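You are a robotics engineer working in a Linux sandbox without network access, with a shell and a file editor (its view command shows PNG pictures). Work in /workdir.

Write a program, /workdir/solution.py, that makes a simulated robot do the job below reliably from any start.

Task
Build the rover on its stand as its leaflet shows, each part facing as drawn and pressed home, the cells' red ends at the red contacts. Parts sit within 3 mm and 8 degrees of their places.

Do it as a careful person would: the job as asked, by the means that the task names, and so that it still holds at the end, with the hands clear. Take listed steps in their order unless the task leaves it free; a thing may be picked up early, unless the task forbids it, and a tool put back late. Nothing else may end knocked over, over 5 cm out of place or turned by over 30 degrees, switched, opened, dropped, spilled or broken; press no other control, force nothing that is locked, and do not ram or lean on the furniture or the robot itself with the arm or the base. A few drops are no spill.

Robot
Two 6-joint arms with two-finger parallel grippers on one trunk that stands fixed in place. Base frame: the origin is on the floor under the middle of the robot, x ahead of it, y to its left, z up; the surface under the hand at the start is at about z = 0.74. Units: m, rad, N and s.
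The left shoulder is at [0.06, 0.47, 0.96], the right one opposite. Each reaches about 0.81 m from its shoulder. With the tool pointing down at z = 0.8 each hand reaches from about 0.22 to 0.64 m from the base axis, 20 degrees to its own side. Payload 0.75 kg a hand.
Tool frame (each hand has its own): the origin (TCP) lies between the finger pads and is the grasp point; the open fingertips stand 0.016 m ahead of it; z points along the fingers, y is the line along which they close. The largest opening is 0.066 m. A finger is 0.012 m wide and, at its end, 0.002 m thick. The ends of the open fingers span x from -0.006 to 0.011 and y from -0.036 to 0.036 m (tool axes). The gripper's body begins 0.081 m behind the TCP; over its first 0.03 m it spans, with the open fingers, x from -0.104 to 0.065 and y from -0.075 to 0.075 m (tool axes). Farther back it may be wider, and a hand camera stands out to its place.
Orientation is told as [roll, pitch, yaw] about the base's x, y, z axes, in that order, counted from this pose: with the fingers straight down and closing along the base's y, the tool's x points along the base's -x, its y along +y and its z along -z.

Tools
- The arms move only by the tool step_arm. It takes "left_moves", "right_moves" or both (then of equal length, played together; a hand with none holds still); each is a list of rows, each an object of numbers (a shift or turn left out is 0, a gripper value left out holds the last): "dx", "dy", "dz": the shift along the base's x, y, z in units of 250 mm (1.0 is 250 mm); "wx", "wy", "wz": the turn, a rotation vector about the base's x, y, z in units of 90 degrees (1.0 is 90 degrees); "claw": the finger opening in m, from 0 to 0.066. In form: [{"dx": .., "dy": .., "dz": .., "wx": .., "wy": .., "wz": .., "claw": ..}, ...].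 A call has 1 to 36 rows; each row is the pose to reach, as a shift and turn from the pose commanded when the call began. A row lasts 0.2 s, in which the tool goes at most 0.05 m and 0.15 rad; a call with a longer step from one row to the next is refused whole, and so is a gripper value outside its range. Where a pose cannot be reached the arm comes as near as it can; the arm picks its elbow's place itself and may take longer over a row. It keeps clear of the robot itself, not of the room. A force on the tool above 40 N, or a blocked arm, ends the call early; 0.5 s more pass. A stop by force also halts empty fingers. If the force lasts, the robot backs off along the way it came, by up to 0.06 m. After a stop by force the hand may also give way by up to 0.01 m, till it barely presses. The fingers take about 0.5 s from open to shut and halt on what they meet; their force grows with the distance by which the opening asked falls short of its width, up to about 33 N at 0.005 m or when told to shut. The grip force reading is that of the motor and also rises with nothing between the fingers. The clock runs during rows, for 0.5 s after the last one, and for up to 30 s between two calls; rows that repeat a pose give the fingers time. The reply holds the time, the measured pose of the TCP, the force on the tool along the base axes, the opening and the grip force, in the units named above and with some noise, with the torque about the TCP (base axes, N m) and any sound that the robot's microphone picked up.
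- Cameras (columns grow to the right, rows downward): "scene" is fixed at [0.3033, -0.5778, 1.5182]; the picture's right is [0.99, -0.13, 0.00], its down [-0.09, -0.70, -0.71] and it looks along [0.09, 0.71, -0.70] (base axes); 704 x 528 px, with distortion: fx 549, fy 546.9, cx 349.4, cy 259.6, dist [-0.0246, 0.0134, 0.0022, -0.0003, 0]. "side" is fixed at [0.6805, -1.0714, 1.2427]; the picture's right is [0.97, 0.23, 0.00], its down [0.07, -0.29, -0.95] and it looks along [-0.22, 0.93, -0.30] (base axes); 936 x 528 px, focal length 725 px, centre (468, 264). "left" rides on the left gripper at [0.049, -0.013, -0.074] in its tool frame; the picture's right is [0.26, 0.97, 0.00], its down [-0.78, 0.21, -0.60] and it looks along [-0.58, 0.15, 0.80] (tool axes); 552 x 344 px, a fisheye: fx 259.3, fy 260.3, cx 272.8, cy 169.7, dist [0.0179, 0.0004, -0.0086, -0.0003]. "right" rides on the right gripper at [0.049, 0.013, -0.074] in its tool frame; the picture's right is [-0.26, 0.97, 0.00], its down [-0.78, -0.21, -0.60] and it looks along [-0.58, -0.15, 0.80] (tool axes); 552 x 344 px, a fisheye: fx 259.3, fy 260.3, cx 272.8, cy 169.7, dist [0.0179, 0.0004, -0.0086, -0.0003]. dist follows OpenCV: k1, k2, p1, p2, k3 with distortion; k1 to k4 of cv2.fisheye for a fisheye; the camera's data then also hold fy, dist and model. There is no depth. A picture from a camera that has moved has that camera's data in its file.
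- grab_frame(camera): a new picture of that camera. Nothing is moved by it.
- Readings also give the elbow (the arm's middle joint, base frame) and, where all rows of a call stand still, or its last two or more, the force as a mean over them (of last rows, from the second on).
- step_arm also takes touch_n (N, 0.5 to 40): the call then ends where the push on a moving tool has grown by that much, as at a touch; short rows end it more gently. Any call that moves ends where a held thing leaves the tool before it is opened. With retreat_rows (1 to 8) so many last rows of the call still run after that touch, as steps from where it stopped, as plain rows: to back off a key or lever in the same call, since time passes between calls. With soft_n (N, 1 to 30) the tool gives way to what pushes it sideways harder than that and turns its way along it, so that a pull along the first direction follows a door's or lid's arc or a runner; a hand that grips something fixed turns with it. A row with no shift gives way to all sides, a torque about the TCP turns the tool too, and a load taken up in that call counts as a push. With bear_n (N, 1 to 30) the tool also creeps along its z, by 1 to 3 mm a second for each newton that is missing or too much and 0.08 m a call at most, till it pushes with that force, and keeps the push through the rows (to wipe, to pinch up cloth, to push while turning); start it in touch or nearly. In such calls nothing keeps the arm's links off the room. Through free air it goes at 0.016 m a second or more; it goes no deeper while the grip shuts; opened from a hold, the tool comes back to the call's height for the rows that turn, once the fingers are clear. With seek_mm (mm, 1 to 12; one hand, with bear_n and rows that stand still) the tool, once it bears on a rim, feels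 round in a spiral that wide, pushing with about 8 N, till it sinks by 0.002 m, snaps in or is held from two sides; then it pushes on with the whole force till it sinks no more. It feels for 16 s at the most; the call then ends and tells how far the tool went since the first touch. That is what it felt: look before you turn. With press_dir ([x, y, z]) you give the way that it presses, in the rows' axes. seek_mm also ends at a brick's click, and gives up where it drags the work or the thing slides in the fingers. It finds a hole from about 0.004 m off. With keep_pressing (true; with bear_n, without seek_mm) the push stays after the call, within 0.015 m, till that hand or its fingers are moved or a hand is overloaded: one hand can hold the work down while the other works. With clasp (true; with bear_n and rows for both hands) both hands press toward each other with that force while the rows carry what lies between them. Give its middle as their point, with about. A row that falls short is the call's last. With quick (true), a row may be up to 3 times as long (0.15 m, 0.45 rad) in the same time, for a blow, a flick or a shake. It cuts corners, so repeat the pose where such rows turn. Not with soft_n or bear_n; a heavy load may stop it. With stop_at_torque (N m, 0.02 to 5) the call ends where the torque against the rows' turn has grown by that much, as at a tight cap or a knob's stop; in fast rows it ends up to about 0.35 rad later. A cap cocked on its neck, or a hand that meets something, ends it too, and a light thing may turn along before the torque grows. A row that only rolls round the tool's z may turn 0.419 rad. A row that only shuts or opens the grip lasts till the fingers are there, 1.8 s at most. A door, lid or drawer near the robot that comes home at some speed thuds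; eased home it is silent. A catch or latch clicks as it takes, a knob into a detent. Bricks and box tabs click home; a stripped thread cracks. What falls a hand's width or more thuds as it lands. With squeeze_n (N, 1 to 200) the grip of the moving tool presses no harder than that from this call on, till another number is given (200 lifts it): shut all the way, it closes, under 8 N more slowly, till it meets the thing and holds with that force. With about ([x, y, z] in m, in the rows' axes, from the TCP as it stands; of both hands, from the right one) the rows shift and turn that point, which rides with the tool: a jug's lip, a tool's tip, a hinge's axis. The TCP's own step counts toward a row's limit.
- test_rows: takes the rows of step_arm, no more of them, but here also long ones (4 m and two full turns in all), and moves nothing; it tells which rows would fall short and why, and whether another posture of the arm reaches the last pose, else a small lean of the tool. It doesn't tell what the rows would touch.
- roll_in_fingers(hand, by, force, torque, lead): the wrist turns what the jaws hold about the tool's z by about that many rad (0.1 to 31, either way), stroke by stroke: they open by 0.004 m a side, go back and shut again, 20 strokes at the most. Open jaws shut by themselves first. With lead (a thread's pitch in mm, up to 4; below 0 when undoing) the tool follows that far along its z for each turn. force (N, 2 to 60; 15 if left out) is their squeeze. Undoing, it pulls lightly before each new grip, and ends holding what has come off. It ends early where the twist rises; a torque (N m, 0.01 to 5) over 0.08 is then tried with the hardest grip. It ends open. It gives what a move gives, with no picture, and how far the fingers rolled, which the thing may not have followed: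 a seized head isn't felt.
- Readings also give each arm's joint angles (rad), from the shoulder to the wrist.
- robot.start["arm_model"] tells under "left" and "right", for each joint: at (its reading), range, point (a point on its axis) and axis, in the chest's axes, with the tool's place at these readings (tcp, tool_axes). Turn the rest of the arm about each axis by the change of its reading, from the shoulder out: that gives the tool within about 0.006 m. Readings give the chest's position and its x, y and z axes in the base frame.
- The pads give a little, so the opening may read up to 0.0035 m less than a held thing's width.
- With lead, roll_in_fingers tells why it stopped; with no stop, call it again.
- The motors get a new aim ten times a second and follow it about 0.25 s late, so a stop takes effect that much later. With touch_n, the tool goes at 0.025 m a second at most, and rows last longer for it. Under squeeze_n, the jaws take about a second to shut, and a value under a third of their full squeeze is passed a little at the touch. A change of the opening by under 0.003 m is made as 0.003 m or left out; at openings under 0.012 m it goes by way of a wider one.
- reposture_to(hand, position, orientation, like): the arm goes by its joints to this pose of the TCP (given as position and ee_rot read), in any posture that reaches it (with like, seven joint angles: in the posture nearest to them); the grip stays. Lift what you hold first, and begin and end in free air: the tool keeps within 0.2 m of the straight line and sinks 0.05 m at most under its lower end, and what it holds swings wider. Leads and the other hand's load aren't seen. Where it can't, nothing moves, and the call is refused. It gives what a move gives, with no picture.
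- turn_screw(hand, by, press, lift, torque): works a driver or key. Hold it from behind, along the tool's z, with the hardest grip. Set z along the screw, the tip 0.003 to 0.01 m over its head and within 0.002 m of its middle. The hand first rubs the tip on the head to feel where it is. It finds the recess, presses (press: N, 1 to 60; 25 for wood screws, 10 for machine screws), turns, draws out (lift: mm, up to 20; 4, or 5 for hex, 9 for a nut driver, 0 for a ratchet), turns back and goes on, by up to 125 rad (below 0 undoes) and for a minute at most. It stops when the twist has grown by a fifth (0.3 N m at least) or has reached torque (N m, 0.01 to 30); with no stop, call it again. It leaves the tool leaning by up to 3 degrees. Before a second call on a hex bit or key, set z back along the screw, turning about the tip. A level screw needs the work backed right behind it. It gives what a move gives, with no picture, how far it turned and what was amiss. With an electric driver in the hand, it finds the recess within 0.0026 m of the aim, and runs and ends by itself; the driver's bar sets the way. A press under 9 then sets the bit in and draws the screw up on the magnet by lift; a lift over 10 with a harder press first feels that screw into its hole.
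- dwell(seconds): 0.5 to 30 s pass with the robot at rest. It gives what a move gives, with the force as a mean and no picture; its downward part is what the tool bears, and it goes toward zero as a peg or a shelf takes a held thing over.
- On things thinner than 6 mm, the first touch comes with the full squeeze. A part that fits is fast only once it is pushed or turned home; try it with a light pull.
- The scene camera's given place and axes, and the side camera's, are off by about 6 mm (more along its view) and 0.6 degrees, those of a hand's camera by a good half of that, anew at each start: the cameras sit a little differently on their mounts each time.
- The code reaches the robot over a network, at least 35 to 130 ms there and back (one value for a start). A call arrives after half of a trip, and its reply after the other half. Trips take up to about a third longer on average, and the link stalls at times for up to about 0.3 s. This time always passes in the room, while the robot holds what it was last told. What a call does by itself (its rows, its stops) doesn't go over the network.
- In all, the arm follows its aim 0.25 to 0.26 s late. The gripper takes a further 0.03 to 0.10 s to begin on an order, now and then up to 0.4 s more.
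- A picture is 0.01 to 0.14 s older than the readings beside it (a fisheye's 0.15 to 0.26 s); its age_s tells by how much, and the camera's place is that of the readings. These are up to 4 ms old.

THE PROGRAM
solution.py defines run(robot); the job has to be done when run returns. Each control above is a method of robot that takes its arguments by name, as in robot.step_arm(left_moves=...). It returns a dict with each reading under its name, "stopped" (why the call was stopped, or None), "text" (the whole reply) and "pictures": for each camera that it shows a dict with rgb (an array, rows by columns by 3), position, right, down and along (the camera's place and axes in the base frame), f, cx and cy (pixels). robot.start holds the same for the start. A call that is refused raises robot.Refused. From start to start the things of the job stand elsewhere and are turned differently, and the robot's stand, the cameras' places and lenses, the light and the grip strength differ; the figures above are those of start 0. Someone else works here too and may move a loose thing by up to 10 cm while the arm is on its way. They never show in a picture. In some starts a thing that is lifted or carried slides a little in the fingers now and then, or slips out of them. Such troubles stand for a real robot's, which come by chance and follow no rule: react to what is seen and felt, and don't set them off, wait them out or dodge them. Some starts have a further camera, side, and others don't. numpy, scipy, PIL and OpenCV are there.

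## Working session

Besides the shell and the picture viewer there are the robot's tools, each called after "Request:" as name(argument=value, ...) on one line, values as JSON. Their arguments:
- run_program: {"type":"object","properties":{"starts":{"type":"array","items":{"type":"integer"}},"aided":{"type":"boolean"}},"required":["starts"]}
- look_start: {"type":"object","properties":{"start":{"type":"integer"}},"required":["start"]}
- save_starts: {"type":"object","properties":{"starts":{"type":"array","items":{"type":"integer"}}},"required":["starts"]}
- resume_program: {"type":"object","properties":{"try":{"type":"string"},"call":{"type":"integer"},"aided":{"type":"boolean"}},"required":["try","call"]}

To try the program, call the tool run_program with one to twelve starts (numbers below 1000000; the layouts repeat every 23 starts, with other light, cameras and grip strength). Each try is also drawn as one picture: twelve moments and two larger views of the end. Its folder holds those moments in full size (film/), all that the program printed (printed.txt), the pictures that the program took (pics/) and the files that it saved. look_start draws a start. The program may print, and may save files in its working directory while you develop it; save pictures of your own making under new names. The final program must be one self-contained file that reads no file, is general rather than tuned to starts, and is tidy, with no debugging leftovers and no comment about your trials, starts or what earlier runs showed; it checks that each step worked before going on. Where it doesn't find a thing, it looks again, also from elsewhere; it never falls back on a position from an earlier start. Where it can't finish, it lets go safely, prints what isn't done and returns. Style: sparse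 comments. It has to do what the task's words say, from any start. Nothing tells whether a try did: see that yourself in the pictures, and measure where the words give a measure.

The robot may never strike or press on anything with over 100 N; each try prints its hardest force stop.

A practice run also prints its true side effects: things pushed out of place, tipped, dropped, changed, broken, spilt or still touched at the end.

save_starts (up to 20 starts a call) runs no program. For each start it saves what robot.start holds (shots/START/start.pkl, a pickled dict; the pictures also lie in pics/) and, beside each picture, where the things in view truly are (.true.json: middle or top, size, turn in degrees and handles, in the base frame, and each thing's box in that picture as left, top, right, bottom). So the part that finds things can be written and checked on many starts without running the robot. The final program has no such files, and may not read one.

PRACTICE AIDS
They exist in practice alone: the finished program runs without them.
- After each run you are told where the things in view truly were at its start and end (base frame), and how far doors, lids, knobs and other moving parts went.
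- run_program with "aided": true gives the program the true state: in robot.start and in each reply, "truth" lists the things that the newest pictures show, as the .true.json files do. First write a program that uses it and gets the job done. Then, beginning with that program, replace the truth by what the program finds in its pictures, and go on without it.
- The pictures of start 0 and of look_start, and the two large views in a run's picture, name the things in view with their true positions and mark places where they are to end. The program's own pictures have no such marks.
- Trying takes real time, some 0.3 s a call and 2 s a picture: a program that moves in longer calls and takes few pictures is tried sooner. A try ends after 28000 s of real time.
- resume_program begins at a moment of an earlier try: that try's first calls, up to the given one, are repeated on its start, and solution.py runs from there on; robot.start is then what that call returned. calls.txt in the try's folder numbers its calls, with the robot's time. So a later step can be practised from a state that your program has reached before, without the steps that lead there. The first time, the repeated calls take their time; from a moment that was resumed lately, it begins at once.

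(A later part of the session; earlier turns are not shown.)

Request:
run_program(starts=[1,2,3,5,7,9,10,11,12,14,17,22], aided=true)

```text
start 1: the program ran to its end; ended at 2702 s after 1672 calls; force stops 0; side effects: none; picture: runs/016_start1/film.png
truly, at the start (base frame, m): rover wheel middle [0.555, 0.289, 0.771], turned 0.0 degrees; rover wheel middle [0.555, 0.243, 0.771], turned 0.0 degrees; rover wheel middle [0.555, 0.197, 0.771], turned 0.0 degrees; rover wheel middle [0.555, 0.151, 0.771], turned 0.0 degrees; rover cell middle [0.347, 0.14, 0.753], turned -90.0 degrees; rover cell middle [0.387, 0.14, 0.753], turned -90.0 degrees; rover computer middle [0.447, 0.237, 0.755], turned 137.0 degrees; rover heat sink middle [0.366, 0.308, 0.748], turned 55.0 degrees; motor board middle [0.477, -0.089, 0.752], turned -152.0 degrees; rover fuse middle [0.449, 0.083, 0.743], turned -91.0 degrees; rover lamp middle [0.617, -0.002, 0.752], turned 134.0 degrees; rover lamp middle [0.584, -0.427, 0.752], turned -130.0 degrees; laser scanner middle [0.372, -0.117, 0.758], turned 22.0 degrees; camera mast middle [0.642, 0.092, 0.749], turned -12.0 degrees; range sensor middle [0.676, -0.232, 0.747], turned 15.0 degrees; rover bumper middle [0.445, -0.424, 0.75], turned -34.0 degrees
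truly, at the end (base frame, m): rover wheel middle [0.555, 0.289, 0.771], turned 0.0 degrees; rover wheel middle [0.555, 0.243, 0.771], turned 0.0 degrees; rover wheel middle [0.555, 0.197, 0.771], turned 0.0 degrees; rover wheel middle [0.555, 0.151, 0.771], turned 0.0 degrees; rover cell middle [0.453, -0.02, 0.805], turned -91.0 degrees; rover cell middle [0.487, -0.02, 0.805], turned -91.0 degrees; rover computer middle [0.47, -0.02, 0.829], turned -90.0 degrees; rover heat sink middle [0.476, -0.02, 0.832], turned -90.0 degrees; motor board middle [0.443, -0.019, 0.833], turned -90.0 degrees; rover fuse middle [0.401, -0.306, 0.749], turned -112.0 degrees; rover lamp middle [0.617, -0.002, 0.752], turned 134.0 degrees; rover lamp middle [0.605, -0.523, 0.747], turned -101.0 degrees; laser scanner middle [0.55, -0.02, 0.823], turned -35.0 degrees; camera mast middle [0.642, 0.092, 0.749], turned -12.0 degrees; range sensor middle [0.676, -0.232, 0.747], turned 15.0 degrees; rover bumper middle [0.358, -0.019, 0.806], turned 90.0 degrees
in part.views], but=[part])
  File "solution.py", line 1814, in observer
    self.go_to_view(arm, spot, distance, **wishes)
    ~~~~~~~~~~~~~~~^^^^^^^^^^^^^^^^^^^^^^^^^^^^^^^
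  File "solution.py", line 1395, in go_to_view
    if route and arm.follow(route, claw=None if arm.load else 66):
                 ~~~~~~~~~~^^^^^^^^^^^^^^^^^^^^^^^^^^^^^^^^^^^^^^
  File "solution.py", line 1143, in follow
    if not self.send(aims[1:] + aims[-1:], claw):
           ~~~~~~~~~^^^^^^^^^^^^^^^^^^^^^^^^^^^^
  File "solution.py", line 1111, in send
    reply = self.link.step(**{f"{self.name}_moves": rows})
  File "solution.py", line 1007, in step
    self.reply = self.listen(self.robot.step_arm(**arguments))
                             ~~~~~~~~~~~~~~~~~~~^^^^^^^^^^^^^
  File "solution.py", line 2514, in step_arm
    if r["t"] > 2700: raise TimeUp()
                      ^^^^^^^^^^^^^^
<run_path>.TimeUp

t 2696 cpu 262 pics 390 calls 1672 seated 7 ['fuse', 'lamp', 'lamp']

start 2: the program ran to its end; ended at 2701 s after 1670 calls; force stops 1, the hardest at 55 N; side effects: rv wheel1 is still touched; picture: runs/016_start2/film.png
truly, at the start (base frame, m): rover wheel middle [0.555, 0.339, 0.771], turned 0.0 degrees; rover wheel middle [0.555, 0.293, 0.771], turned 0.0 degrees; rover wheel middle [0.555, 0.247, 0.771], turned 0.0 degrees; rover wheel middle [0.555, 0.201, 0.771], turned 0.0 degrees; rover cell middle [0.347, 0.19, 0.753], turned -90.0 degrees; rover cell middle [0.387, 0.19, 0.753], turned -90.0 degrees; rover computer middle [0.456, 0.139, 0.748], turned -177.0 degrees; rover heat sink middle [0.472, -0.058, 0.748], turned -48.0 degrees; motor board middle [0.629, 0.06, 0.752], turned 99.0 degrees; rover fuse middle [0.315, 0.102, 0.743], turned 165.0 degrees; rover lamp middle [0.402, -0.066, 0.752], turned -23.0 degrees; rover lamp middle [0.525, -0.359, 0.752], turned 115.0 degrees; laser scanner middle [0.293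, -0.184, 0.758], turned 16.0 degrees; camera mast middle [0.419, -0.253, 0.751], turned -92.0 degrees; range sensor middle [0.598, -0.146, 0.757], turned 160.0 degrees; rover bumper middle [0.391, -0.341, 0.75], turned -31.0 degrees
truly, at the end (base frame, m): rover wheel middle [0.555, 0.339, 0.771], turned 0.0 degrees; rover wheel middle [0.522, 0.088, 0.78], turned 0.0 degrees; rover wheel middle [0.417, -0.027, 0.78], turned 180.0 degrees; rover wheel middle [0.521, -0.027, 0.78], turned 180.0 degrees; rover cell middle [0.453, 0.03, 0.806], turned -91.0 degrees; rover cell middle [0.487, 0.03, 0.805], turned -90.0 degrees; rover computer middle [0.47, 0.03, 0.829], turned -90.0 degrees; rover heat sink middle [0.476, 0.03, 0.832], turned 0.0 degrees; motor board middle [0.633, 0.049, 0.752], turned 104.0 degrees; rover fuse middle [0.52, -0.204, 0.743], turned -148.0 degrees; rover lamp middle [0.404, 0.0, 0.808], turned 72.0 degrees; rover lamp middle [0.404, 0.062, 0.808], turned 75.0 degrees; laser scanner middle [0.55, 0.03, 0.823], turned 55.0 degrees; camera mast middle [0.402, 0.031, 0.847], turned -91.0 degrees; range sensor middle [0.598, -0.146, 0.757], turned 160.0 degrees; rover bumper middle [0.358, 0.031, 0.806], turned 91.0 degrees
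^^^^^^^^^^^^^^^^^^^^^^^^^^^^^^^^^^^^^^^^^^^^^^^^^^^^^^^^^^^^^^^^^^^^^^^^^^^^^^^^^^^^
  File "solution.py", line 1172, in shift
    self.inch(change + sense * np.maximum(0.7 * self.play(self.q) - sense * lag, 0))
    ~~~~~~~~~^^^^^^^^^^^^^^^^^^^^^^^^^^^^^^^^^^^^^^^^^^^^^^^^^^^^^^^^^^^^^^^^^^^^^^^
  File "solution.py", line 1175, in inch
    if not self.send([self.aim + change for change in changes + changes[-1:]]):
           ~~~~~~~~~^^^^^^^^^^^^^^^^^^^^^^^^^^^^^^^^^^^^^^^^^^^^^^^^^^^^^^^^^^
  File "solution.py", line 1111, in send
    reply = self.link.step(**{f"{self.name}_moves": rows})
  File "solution.py", line 1007, in step
    self.reply = self.listen(self.robot.step_arm(**arguments))
                             ~~~~~~~~~~~~~~~~~~~^^^^^^^^^^^^^
  File "solution.py", line 2514, in step_arm
    if r["t"] > 2700: raise TimeUp()
                      ^^^^^^^^^^^^^^
<run_path>.TimeUp

t 2700 cpu 291 pics 436 calls 1670 seated 11 ['fuse', 'motor board', 'range sensor']

start 3: the program ran to its end; ended at 1501 s after 984 calls; force stops 0; side effects: none; picture: runs/016_start3/film.png
truly, at the start (base frame, m): rover wheel middle [0.555, 0.289, 0.771], turned 0.0 degrees; rover wheel middle [0.555, 0.243, 0.771], turned 0.0 degrees; rover wheel middle [0.555, 0.197, 0.771], turned 0.0 degrees; rover wheel middle [0.555, 0.151, 0.771], turned 0.0 degrees; rover cell middle [0.347, 0.14, 0.753], turned -90.0 degrees; rover cell middle [0.387, 0.14, 0.753], turned -90.0 degrees; rover computer middle [0.464, 0.239, 0.753], turned -153.0 degrees; rover heat sink middle [0.637, 0.126, 0.748], turned -76.0 degrees; motor board middle [0.327, -0.115, 0.752], turned -34.0 degrees; rover fuse middle [0.523, -0.241, 0.743], turned -102.0 degrees;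 rover lamp middle [0.297, -0.386, 0.752], turned 41.0 degrees; rover lamp middle [0.508, -0.368, 0.752], turned -54.0 degrees; laser scanner middle [0.455, 0.104, 0.758], turned 47.0 degrees; camera mast middle [0.653, -0.021, 0.749], turned -64.0 degrees; range sensor middle [0.629, -0.098, 0.747], turned 137.0 degrees; rover bumper middle [0.543, -0.159, 0.754], turned -65.0 degrees
truly, at the end (base frame, m): rover wheel middle [0.418, 0.037, 0.78], turned 0.0 degrees; rover wheel middle [0.522, 0.037, 0.78], turned 0.0 degrees; rover wheel middle [0.419, -0.077, 0.78], turned 0.0 degrees; rover wheel middle [0.523, -0.077, 0.78], turned -180.0 degrees; rover cell middle [0.453, -0.02, 0.805], turned -91.0 degrees; rover cell middle [0.487, -0.02, 0.805], turned -90.0 degrees; rover computer middle [0.47, -0.02, 0.829], turned -90.0 degrees; rover heat sink middle [0.476, -0.02, 0.832], turned -179.0 degrees; motor board middle [0.443, -0.02, 0.833], turned -90.0 degrees; rover fuse middle [0.528, -0.049, 0.806], turned -89.0 degrees; rover lamp middle [0.404, 0.011, 0.808], turned -135.0 degrees; rover lamp middle [0.405, -0.051, 0.808], turned -109.0 degrees; laser scanner middle [0.55, -0.02, 0.823], turned 82.0 degrees; camera mast middle [0.653, -0.021, 0.749], turned -64.0 degrees; range sensor middle [0.375, -0.02, 0.814], turned -90.0 degrees; rover bumper middle [0.358, -0.021, 0.806], turned 90.0 degrees
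t 1501 cpu 163 pics 234 calls 984 seated 15 ['mast']

start 5: the program ran to its end; ended at 1475 s after 999 calls; force stops 0; side effects: none; picture: runs/016_start5/film.png
truly, at the start (base frame, m): rover wheel middle [0.555, 0.339, 0.771], turned 0.0 degrees; rover wheel middle [0.555, 0.293, 0.771], turned 0.0 degrees; rover wheel middle [0.555, 0.247, 0.771], turned 0.0 degrees; rover wheel middle [0.555, 0.201, 0.771], turned 0.0 degrees; rover cell middle [0.347, 0.19, 0.753], turned -90.0 degrees; rover cell middle [0.387, 0.19, 0.753], turned -90.0 degrees; rover computer middle [0.425, 0.321, 0.758], turned 154.0 degrees; rover heat sink middle [0.674, 0.332, 0.748], turned 44.0 degrees; motor board middle [0.42, -0.065, 0.752], turned -53.0 degrees; rover fuse middle [0.504, -0.067, 0.743], turned 135.0 degrees; rover lamp middle [0.659, -0.229, 0.752], turned 134.0 degrees; rover lamp middle [0.529, -0.119, 0.747], turned 89.0 degrees; laser scanner middle [0.619, -0.094, 0.758], turned 101.0 degrees; camera mast middle [0.344, -0.329, 0.749], turned -96.0 degrees; range sensor middle [0.593, -0.297, 0.751], turned 126.0 degrees; rover bumper middle [0.341, -0.04, 0.75], turned -23.0 degrees
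truly, at the end (base frame, m): rover wheel middle [0.418, 0.087, 0.78], turned 0.0 degrees; rover wheel middle [0.522, 0.087, 0.78], turned 0.0 degrees; rover wheel middle [0.419, -0.027, 0.78], turned -180.0 degrees; rover wheel middle [0.523, -0.027, 0.78], turned 0.0 degrees; rover cell middle [0.453, 0.03, 0.805], turned -90.0 degrees; rover cell middle [0.487, 0.03, 0.805], turned -91.0 degrees; rover computer middle [0.47, 0.03, 0.829], turned -90.0 degrees; rover heat sink middle [0.476, 0.03, 0.832], turned 90.0 degrees; motor board middle [0.443, 0.03, 0.833], turned -91.0 degrees; rover fuse middle [0.528, 0.001, 0.806], turned -89.0 degrees; rover lamp middle [0.404, 0.061, 0.808], turned 172.0 degrees; rover lamp middle [0.405, -0.001, 0.808], turned -26.0 degrees; laser scanner middle [0.55, 0.03, 0.823], turned -100.0 degrees; camera mast middle [0.403, 0.03, 0.847], turned -91.0 degrees; range sensor middle [0.375, 0.03, 0.814], turned -91.0 degrees; rover bumper middle [0.358, 0.03, 0.806], turned -89.0 degrees
t 1475 cpu 146 pics 222 calls 999 seated 16 []

start 7: the program ran to its end; ended at 2376 s after 1591 calls; force stops 1, the hardest at 40 N; side effects: none; picture: runs/016_start7/film.png
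truly, at the start (base frame, m): rover wheel middle [0.555, 0.239, 0.771], turned 0.0 degrees; rover wheel middle [0.555, 0.193, 0.771], turned 0.0 degrees; rover wheel middle [0.555, 0.147, 0.771], turned 0.0 degrees; rover wheel middle [0.555, 0.101, 0.771], turned 0.0 degrees; rover cell middle [0.347, 0.09, 0.753], turned -90.0 degrees; rover cell middle [0.387, 0.09, 0.753], turned -90.0 degrees; rover computer middle [0.46, 0.282, 0.748], turned 155.0 degrees; rover heat sink middle [0.316, -0.038, 0.748], turned 28.0 degrees; motor board middle [0.303, -0.42, 0.752], turned 98.0 degrees; rover fuse middle [0.51, -0.199, 0.743], turned -111.0 degrees; rover lamp middle [0.36, 0.012, 0.752], turned -176.0 degrees; rover lamp middle [0.679, -0.365, 0.752], turned 144.0 degrees; laser scanner middle [0.389, -0.289, 0.757], turned -155.0 degrees; camera mast middle [0.691, -0.296, 0.749], turned 100.0 degrees; range sensor middle [0.3, -0.358, 0.747], turned -36.0 degrees; rover bumper middle [0.301, -0.265, 0.75], turned -102.0 degrees
truly, at the end (base frame, m): rover wheel middle [0.418, -0.013, 0.78], turned 0.0 degrees; rover wheel middle [0.522, -0.013, 0.78], turned 0.0 degrees; rover wheel middle [0.418, -0.127, 0.78], turned 180.0 degrees; rover wheel middle [0.522, -0.127, 0.78], turned -180.0 degrees; rover cell middle [0.453, -0.07, 0.806], turned -90.0 degrees; rover cell middle [0.487, -0.07, 0.805], turned -89.0 degrees; rover computer middle [0.47, -0.07, 0.829], turned -90.0 degrees; rover heat sink middle [0.476, -0.07, 0.832], turned 1.0 degrees; motor board middle [0.443, -0.07, 0.833], turned -90.0 degrees; rover fuse middle [0.527, -0.097, 0.81], turned 89.0 degrees; rover lamp middle [0.404, -0.101, 0.808], turned -166.0 degrees; rover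 lamp middle [0.404, -0.039, 0.808], turned 137.0 degrees; laser scanner middle [0.55, -0.07, 0.823], turned -168.0 degrees; camera mast middle [0.403, -0.07, 0.847], turned -91.0 degrees; range sensor middle [0.375, -0.07, 0.814], turned -91.0 degrees; rover bumper middle [0.358, -0.07, 0.806], turned -90.0 degrees
t 2376 cpu 224 pics 334 calls 1591 seated 15 ['fuse']

start 9: the program ran to its end; ended at 2283 s after 1478 calls; force stops 1, the hardest at 50 N; side effects: none; picture: runs/016_start9/film.png
truly, at the start (base frame, m): rover wheel middle [0.555, 0.289, 0.771], turned 0.0 degrees; rover wheel middle [0.555, 0.243, 0.771], turned 0.0 degrees; rover wheel middle [0.555, 0.197, 0.771], turned 0.0 degrees; rover wheel middle [0.555, 0.151, 0.771], turned 0.0 degrees; rover cell middle [0.347, 0.14, 0.753], turned -90.0 degrees; rover cell middle [0.387, 0.14, 0.753], turned -90.0 degrees; rover computer middle [0.346, 0.324, 0.748], turned -125.0 degrees; rover heat sink middle [0.467, 0.355, 0.748], turned -32.0 degrees; motor board middle [0.525, -0.239, 0.752], turned 82.0 degrees; rover fuse middle [0.732, -0.249, 0.743], turned -20.0 degrees; rover lamp middle [0.309, -0.214, 0.752], turned 152.0 degrees; rover lamp middle [0.516, -0.184, 0.752], turned -176.0 degrees; laser scanner middle [0.386, -0.138, 0.758], turned -23.0 degrees; camera mast middle [0.532, -0.101, 0.749], turned -87.0 degrees; range sensor middle [0.616, 0.021, 0.747], turned 158.0 degrees; rover bumper middle [0.603, -0.221, 0.752], turned 11.0 degrees
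truly, at the end (base frame, m): rover wheel middle [0.418, 0.037, 0.78], turned 0.0 degrees; rover wheel middle [0.522, 0.037, 0.78], turned 0.0 degrees; rover wheel middle [0.419, -0.077, 0.78], turned -180.0 degrees; rover wheel middle [0.523, -0.077, 0.78], turned -180.0 degrees; rover cell middle [0.453, -0.02, 0.806], turned -90.0 degrees; rover cell middle [0.488, -0.02, 0.805], turned -91.0 degrees; rover computer middle [0.47, -0.02, 0.831], turned -91.0 degrees; rover heat sink middle [0.476, -0.02, 0.833], turned 179.0 degrees; motor board middle [0.443, -0.02, 0.835], turned -91.0 degrees; rover fuse middle [0.513, -0.081, 0.743], turned 29.0 degrees; rover lamp middle [0.404, 0.011, 0.808], turned -75.0 degrees; laser scanner middle [0.551, -0.02, 0.823], turned -168.0 degrees; camera mast middle [0.403, -0.02, 0.847], turned -92.0 degrees; range sensor middle [0.616, 0.021, 0.747], turned 158.0 degrees; rover bumper middle [0.359, -0.02, 0.806], turned 90.0 degrees; boot stick middle [0.35, -0.544, 0.762], turned -90.0 degrees
t 2283 cpu 222 pics 341 calls 1478 seated 14 ['fuse', 'range sensor']

start 10: the program did not end by itself; ended at 77 s after 40 calls; force stops 0; side effects: none; picture: runs/016_start10/film.png
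truly, at the start (base frame, m): rover wheel middle [0.555, 0.289, 0.771], turned 0.0 degrees; rover wheel middle [0.555, 0.243, 0.771], turned 0.0 degrees; rover wheel middle [0.555, 0.197, 0.771], turned 0.0 degrees; rover wheel middle [0.555, 0.151, 0.771], turned 0.0 degrees; rover cell middle [0.347, 0.14, 0.753], turned -90.0 degrees; rover cell middle [0.387, 0.14, 0.753], turned -90.0 degrees; rover computer middle [0.299, 0.243, 0.748], turned -178.0 degrees; rover heat sink middle [0.281, 0.07, 0.748], turned 160.0 degrees; motor board middle [0.313, 0.012, 0.752], turned 93.0 degrees; rover fuse middle [0.366, -0.158, 0.743], turned -120.0 degrees; rover lamp middle [0.51, -0.254, 0.752], turned -108.0 degrees; rover lamp middle [0.616, -0.097, 0.752], turned -162.0 degrees; laser scanner middle [0.636, -0.227, 0.758], turned 161.0 degrees; camera mast middle [0.677, -0.42, 0.749], turned -126.0 degrees; range sensor middle [0.366, -0.364, 0.747], turned -98.0 degrees; rover bumper middle [0.329, -0.183, 0.75], turned -172.0 degrees
truly, at the end (base frame, m): rover wheel middle [0.555, 0.289, 0.771], turned 0.0 degrees; rover wheel middle [0.555, 0.243, 0.771], turned 0.0 degrees; rover wheel middle [0.555, 0.197, 0.771], turned 0.0 degrees; rover wheel middle [0.555, 0.151, 0.771], turned 0.0 degrees; rover cell middle [0.347, 0.14, 0.753], turned -90.0 degrees; rover cell middle [0.387, 0.14, 0.753], turned -90.0 degrees; rover computer middle [0.299, 0.243, 0.748], turned -178.0 degrees; rover heat sink middle [0.281, 0.07, 0.748], turned 160.0 degrees; motor board middle [0.313, 0.012, 0.752], turned 93.0 degrees; rover fuse middle [0.366, -0.158, 0.743], turned -120.0 degrees; rover lamp middle [0.51, -0.254, 0.752], turned -108.0 degrees; rover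 lamp middle [0.616, -0.097, 0.752], turned -162.0 degrees; laser scanner middle [0.636, -0.227, 0.758], turned 161.0 degrees; camera mast middle [0.677, -0.42, 0.749], turned -126.0 degrees; range sensor middle [0.366, -0.364, 0.747], turned -98.0 degrees; rover bumper middle [0.329, -0.183, 0.75], turned -172.0 degrees

start 11: the program ran to its end; ended at 1605 s after 1108 calls; force stops 2, the hardest at 41 N; side effects: none; picture: runs/016_start11/film.png
truly, at the start (base frame, m): rover wheel middle [0.555, 0.289, 0.771], turned 0.0 degrees; rover wheel middle [0.555, 0.243, 0.771], turned 0.0 degrees; rover wheel middle [0.555, 0.197, 0.771], turned 0.0 degrees; rover wheel middle [0.555, 0.151, 0.771], turned 0.0 degrees; rover cell middle [0.347, 0.14, 0.753], turned -90.0 degrees; rover cell middle [0.387, 0.14, 0.753], turned -90.0 degrees; rover computer middle [0.464, 0.189, 0.748], turned 113.0 degrees; rover heat sink middle [0.513, 0.088, 0.748], turned -96.0 degrees; motor board middle [0.45, 0.075, 0.752], turned 76.0 degrees; rover fuse middle [0.592, -0.358, 0.746], turned 80.0 degrees; rover lamp middle [0.628, -0.203, 0.752], turned 160.0 degrees; rover lamp middle [0.405, -0.13, 0.752], turned -153.0 degrees; laser scanner middle [0.354, -0.125, 0.758], turned -71.0 degrees; camera mast middle [0.438, -0.443, 0.749], turned -146.0 degrees; range sensor middle [0.386, -0.192, 0.747], turned -165.0 degrees; rover bumper middle [0.321, -0.326, 0.75], turned 18.0 degrees
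truly, at the end (base frame, m): rover wheel middle [0.418, 0.037, 0.78], turned 0.0 degrees; rover wheel middle [0.522, 0.037, 0.78], turned 0.0 degrees; rover wheel middle [0.419, -0.077, 0.78], turned 0.0 degrees; rover wheel middle [0.523, -0.077, 0.78], turned -180.0 degrees; rover cell middle [0.453, -0.02, 0.805], turned -91.0 degrees; rover cell middle [0.487, -0.02, 0.806], turned -90.0 degrees; rover computer middle [0.47, -0.02, 0.829], turned -90.0 degrees; rover heat sink middle [0.476, -0.02, 0.832], turned -90.0 degrees; motor board middle [0.443, -0.02, 0.833], turned -90.0 degrees; rover fuse middle [0.528, -0.049, 0.806], turned -88.0 degrees; rover lamp middle [0.404, 0.011, 0.808], turned 166.0 degrees; rover lamp middle [0.405, -0.051, 0.808], turned 143.0 degrees; laser scanner middle [0.55, -0.02, 0.823], turned -153.0 degrees; camera mast middle [0.403, -0.02, 0.847], turned -91.0 degrees; range sensor middle [0.375, -0.02, 0.814], turned -90.0 degrees; rover bumper middle [0.358, -0.02, 0.806], turned 90.0 degrees
t 1605 cpu 154 pics 237 calls 1108 seated 16 []

start 12: the program ran to its end; ended at 1692 s after 1071 calls; force stops 1, the hardest at 40 N; side effects: none; picture: runs/016_start12/film.png
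truly, at the start (base frame, m): rover wheel middle [0.555, 0.439, 0.771], turned 0.0 degrees; rover wheel middle [0.555, 0.393, 0.771], turned 0.0 degrees; rover wheel middle [0.555, 0.347, 0.771], turned 0.0 degrees; rover wheel middle [0.555, 0.301, 0.771], turned 0.0 degrees; rover cell middle [0.347, 0.29, 0.753], turned -90.0 degrees; rover cell middle [0.387, 0.29, 0.753], turned -90.0 degrees; rover computer middle [0.412, 0.49, 0.748], turned 168.0 degrees; rover heat sink middle [0.294, 0.213, 0.748], turned 133.0 degrees; motor board middle [0.422, 0.03, 0.752], turned 77.0 degrees; rover fuse middle [0.451, 0.014, 0.744], turned -147.0 degrees; rover lamp middle [0.406, -0.115, 0.752], turned -122.0 degrees; rover lamp middle [0.685, -0.132, 0.752], turned -85.0 degrees; laser scanner middle [0.312, -0.143, 0.758], turned -178.0 degrees; camera mast middle [0.336, -0.048, 0.749], turned -50.0 degrees; range sensor middle [0.598, -0.023, 0.75], turned 29.0 degrees; rover bumper middle [0.321, 0.058, 0.75], turned -16.0 degrees
truly, at the end (base frame, m): rover wheel middle [0.418, 0.187, 0.78], turned 0.0 degrees; rover wheel middle [0.522, 0.187, 0.78], turned -180.0 degrees; rover wheel middle [0.419, 0.073, 0.78], turned 0.0 degrees; rover wheel middle [0.523, 0.073, 0.78], turned 0.0 degrees; rover cell middle [0.453, 0.13, 0.805], turned -90.0 degrees; rover cell middle [0.487, 0.13, 0.805], turned -90.0 degrees; rover computer middle [0.47, 0.13, 0.829], turned -90.0 degrees; rover heat sink middle [0.476, 0.13, 0.832], turned 1.0 degrees; motor board middle [0.443, 0.13, 0.833], turned -90.0 degrees; rover fuse middle [0.528, 0.101, 0.806], turned -91.0 degrees; rover lamp middle [0.405, 0.099, 0.808], turned 136.0 degrees; rover lamp middle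 [0.404, 0.161, 0.808], turned -45.0 degrees; laser scanner middle [0.55, 0.13, 0.823], turned -171.0 degrees; camera mast middle [0.403, 0.13, 0.847], turned -89.0 degrees; range sensor middle [0.625, -0.026, 0.747], turned 19.0 degrees; rover bumper middle [0.358, 0.129, 0.806], turned 90.0 degrees
t 1692 cpu 156 pics 242 calls 1071 seated 15 ['range sensor']

start 14: the program did not end by itself; ended at 780 s after 486 calls; force stops 0; side effects: rv lamp1 is still touched; picture: runs/016_start14/film.png
truly, at the start (base frame, m): rover wheel middle [0.555, 0.289, 0.771], turned 0.0 degrees; rover wheel middle [0.555, 0.243, 0.771], turned 0.0 degrees; rover wheel middle [0.555, 0.197, 0.771], turned 0.0 degrees; rover wheel middle [0.555, 0.151, 0.771], turned 0.0 degrees; rover cell middle [0.347, 0.14, 0.753], turned -90.0 degrees; rover cell middle [0.387, 0.14, 0.753], turned -90.0 degrees; rover computer middle [0.338, 0.261, 0.755], turned 63.0 degrees; rover heat sink middle [0.312, -0.036, 0.748], turned -52.0 degrees; motor board middle [0.407, -0.095, 0.752], turned -95.0 degrees; rover fuse middle [0.653, -0.137, 0.743], turned 78.0 degrees; rover lamp middle [0.629, -0.063, 0.752], turned 11.0 degrees; rover lamp middle [0.28, -0.156, 0.752], turned -115.0 degrees; laser scanner middle [0.341, -0.325, 0.758], turned 122.0 degrees; camera mast middle [0.437, -0.365, 0.751], turned -73.0 degrees; range sensor middle [0.493, -0.139, 0.747], turned 76.0 degrees; rover bumper middle [0.496, -0.239, 0.753], turned 34.0 degrees
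truly, at the end (base frame, m): rover wheel middle [0.555, 0.289, 0.771], turned 0.0 degrees; rover wheel middle [0.555, 0.243, 0.771], turned 0.0 degrees; rover wheel middle [0.555, 0.197, 0.771], turned 0.0 degrees; rover wheel middle [0.555, 0.151, 0.771], turned 0.0 degrees; rover cell middle [0.453, -0.02, 0.805], turned -90.0 degrees; rover cell middle [0.487, -0.02, 0.806], turned -90.0 degrees; rover computer middle [0.338, 0.261, 0.755], turned 63.0 degrees; rover heat sink middle [0.312, -0.036, 0.748], turned -52.0 degrees; motor board middle [0.407, -0.095, 0.752], turned -95.0 degrees; rover fuse middle [0.527, -0.049, 0.806], turned -89.0 degrees; rover lamp middle [0.629, -0.063, 0.752], turned 11.0 degrees; rover lamp middle [0.405, -0.052, 0.826], turned 105.0 degrees; laser scanner middle [0.341, -0.325, 0.758], turned 122.0 degrees; camera mast middle [0.437, -0.365, 0.751], turned -73.0 degrees; range sensor middle [0.493, -0.139, 0.747], turned 76.0 degrees; rover bumper middle [0.496, -0.239, 0.753], turned 34.0 degrees

start 17: the program ran to its end; ended at 1748 s after 1161 calls; force stops 0; side effects: none; picture: runs/016_start17/film.png
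truly, at the start (base frame, m): rover wheel middle [0.555, 0.339, 0.771], turned 0.0 degrees; rover wheel middle [0.555, 0.293, 0.771], turned 0.0 degrees; rover wheel middle [0.555, 0.247, 0.771], turned 0.0 degrees; rover wheel middle [0.555, 0.201, 0.771], turned 0.0 degrees; rover cell middle [0.347, 0.19, 0.753], turned -90.0 degrees; rover cell middle [0.387, 0.19, 0.753], turned -90.0 degrees; rover computer middle [0.458, 0.395, 0.748], turned 39.0 degrees; rover heat sink middle [0.388, 0.105, 0.748], turned 128.0 degrees; motor board middle [0.741, -0.23, 0.752], turned 127.0 degrees; rover fuse middle [0.594, 0.123, 0.743], turned 38.0 degrees; rover lamp middle [0.519, -0.236, 0.752], turned 123.0 degrees; rover lamp middle [0.394, -0.076, 0.752], turned 45.0 degrees; laser scanner middle [0.544, -0.139, 0.762], turned -22.0 degrees; camera mast middle [0.37, -0.185, 0.756], turned 109.0 degrees; range sensor middle [0.661, -0.27, 0.747], turned -50.0 degrees; rover bumper middle [0.291, -0.026, 0.75], turned 118.0 degrees
truly, at the end (base frame, m): rover wheel middle [0.418, 0.087, 0.78], turned 0.0 degrees; rover wheel middle [0.522, 0.087, 0.78], turned 0.0 degrees; rover wheel middle [0.417, -0.027, 0.78], turned 180.0 degrees; rover wheel middle [0.521, -0.027, 0.78], turned 180.0 degrees; rover cell middle [0.452, 0.03, 0.805], turned -90.0 degrees; rover cell middle [0.487, 0.03, 0.806], turned -89.0 degrees; rover computer middle [0.469, 0.03, 0.829], turned -90.0 degrees; rover heat sink middle [0.475, 0.03, 0.832], turned 90.0 degrees; motor board middle [0.442, 0.03, 0.833], turned -90.0 degrees; rover fuse middle [0.526, 0.001, 0.806], turned 90.0 degrees; rover lamp middle [0.403, 0.061, 0.808], turned 6.0 degrees; rover lamp middle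 [0.403, -0.001, 0.808], turned 161.0 degrees; laser scanner middle [0.544, -0.139, 0.762], turned -22.0 degrees; camera mast middle [0.402, 0.03, 0.847], turned -91.0 degrees; range sensor middle [0.374, 0.03, 0.814], turned -90.0 degrees; rover bumper middle [0.357, 0.03, 0.806], turned 90.0 degrees
t 1748 cpu 174 pics 255 calls 1161 seated 15 ['scanner']

start 22: the program ran to its end; ended at 2199 s after 1402 calls; force stops 0; side effects: none; picture: runs/016_start22/film.png
truly, at the start (base frame, m): rover wheel middle [0.555, 0.289, 0.771], turned 0.0 degrees; rover wheel middle [0.555, 0.243, 0.771], turned 0.0 degrees; rover wheel middle [0.555, 0.197, 0.771], turned 0.0 degrees; rover wheel middle [0.555, 0.151, 0.771], turned 0.0 degrees; rover cell middle [0.347, 0.14, 0.753], turned -90.0 degrees; rover cell middle [0.387, 0.14, 0.753], turned -90.0 degrees; rover computer middle [0.308, 0.324, 0.748], turned -161.0 degrees; rover heat sink middle [0.635, -0.042, 0.748], turned -162.0 degrees; motor board middle [0.611, -0.294, 0.752], turned -99.0 degrees; rover fuse middle [0.551, -0.451, 0.743], turned 146.0 degrees; rover lamp middle [0.643, -0.35, 0.752], turned 10.0 degrees; rover lamp middle [0.53, -0.403, 0.752], turned -72.0 degrees; laser scanner middle [0.382, -0.114, 0.758], turned -52.0 degrees; camera mast middle [0.347, -0.285, 0.749], turned -73.0 degrees; range sensor middle [0.366, -0.37, 0.747], turned -157.0 degrees; rover bumper middle [0.304, -0.055, 0.75], turned 95.0 degrees
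truly, at the end (base frame, m): rover wheel middle [0.418, 0.037, 0.78], turned 0.0 degrees; rover wheel middle [0.522, 0.037, 0.78], turned 0.0 degrees; rover wheel middle [0.419, -0.077, 0.78], turned -180.0 degrees; rover wheel middle [0.523, -0.077, 0.78], turned 0.0 degrees; rover cell middle [0.453, -0.02, 0.805], turned -90.0 degrees; rover cell middle [0.487, -0.02, 0.805], turned -91.0 degrees; rover computer middle [0.47, -0.02, 0.829], turned -89.0 degrees; rover heat sink middle [0.635, -0.042, 0.748], turned -162.0 degrees; motor board middle [0.443, -0.02, 0.833], turned -90.0 degrees; rover fuse middle [0.528, -0.049, 0.806], turned -89.0 degrees; rover lamp middle [0.404, 0.011, 0.808], turned 79.0 degrees; rover lamp middle [0.405, -0.051, 0.808], turned -122.0 degrees; laser scanner middle [0.55, -0.02, 0.823], turned -163.0 degrees; camera mast middle [0.403, -0.02, 0.847], turned -90.0 degrees; range sensor middle [0.375, -0.02, 0.814], turned -90.0 degrees; rover bumper middle [0.358, -0.02, 0.806], turned 90.0 degrees
t 2198 cpu 234 pics 324 calls 1402 seated 15 ['heat sink']
```

```bash
cd /workdir && ls && ls runs | tail -30 && wc -l src/*.py t_dev.py && cat tmp/s.sh
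```

```text
BA.py
V.py
body.py
build.py
dev.py
lib.py
models_dev.py
pics
runs
shots
solution.py
src
start0
t_data.py
t_dev.py
t_joint.py
t_press.py
tmp
vdev.py
008_start6
008_start8
009_start4
010_start0
010_start13
010_start20
010_start4
011_start0
011_start13
012_start13
013_start13
014_start0
014_start13
014_start20
014_start4
014_start6
014_start9
015_start20
016_start1
016_start10
016_start11
016_start12
016_start14
016_start17
016_start2
016_start22
016_start3
016_start5
016_start7
016_start9
   262 src/a_geom.py
    21 src/a_zcolours.py
    72 src/b_kin.py
   173 src/c_models.py
   377 src/d_vis.py
   315 src/e_arm.py
   293 src/f_bench.py
   193 src/g_parts.py
   175 src/h_search.py
   200 src/i_plan.py
   384 src/j_build.py
    65 t_dev.py
  2530 total
#!/bin/bash
# condensed log: s.sh RUN [regex]
sed -E 's/np\.float64\(([0-9.]{1,4})[0-9e-]*\)/\1/g; s/ +/ /g' runs/$1/dbg.txt | grep -E "${2:-pick|!!|peck|unsnap|after|GAVE|~|pressed home|unheard|no hold|next .*(hand_over|set_down)}" | cut -c1-${3:-120}
```

```bash
cd /workdir && for s in 10 14; do echo == $s; ls runs/016_start$s; tail -5 runs/016_start$s/printed.txt; tail -8 runs/016_start$s/dbg.txt; tail -4 runs/016_start$s/calls.txt; done
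```

```text
== 10
calls.txt
dbg.txt
film
film.png
pics
printed.txt
sight.txt
solution.py
   6 c3 p0 station 0 2.3942432489376517 [466.9 -10.9 740. ]
  76 c40 p17 identify computer [-160.  276.    5.] [1.8 0.7] 4
  76 c40 p17 identify bumper [-112. -160.    5.] [1.6 1.5] 4
  76 c40 p17 identify motor board [-144.   28.    5.] [1.2 0.5] 4
37 72.9 s step_arm
38 73.0 s grab_frame
39 76.5 s step_arm
40 76.5 s grab_frame
== 14
calls.txt
dbg.txt
film
film.png
m
pics
printed.txt
sight.txt
solution.py
steps.txt
 739 c462 p119 slid -0.3
 739 c464 p121 after fuse True 2 0.88 [ 0.1  0.4 -0.3] 1.4 w [5.5 6.2]
 751 c469 p123 examine lamp [1.  1.  0.9] [np.float64(0.7061979242882627)] (np.float64(2.0391975775288116), np.float64(0.0426765829487514))
 751 c469 p123 pick lamp right cost 0.3 (0, 0) 14.0 [-0.  0. -1.] [ 0.   0.  15.2] sunk -1.6 
 764 c479 p124 closed lamp [0.1 0.6] gap 12.5 of 14.0 29.5
 766 c481 p125 grip lamp 0.83 gap 12.5 [-0.  -0.2 -0.5 -0.   0.9  0. ] 
 766 c481 p125 next lamp right [('insert', 0.1)]
 778 c485 p126 grip lamp 0.80 gap 12.5 [ 0.  -0.  -0.3  0.2 -0.4  0.2] 
483 776.4 s step_arm
484 777.6 s step_arm
485 777.8 s grab_frame
486 779.5 s step_arm
```

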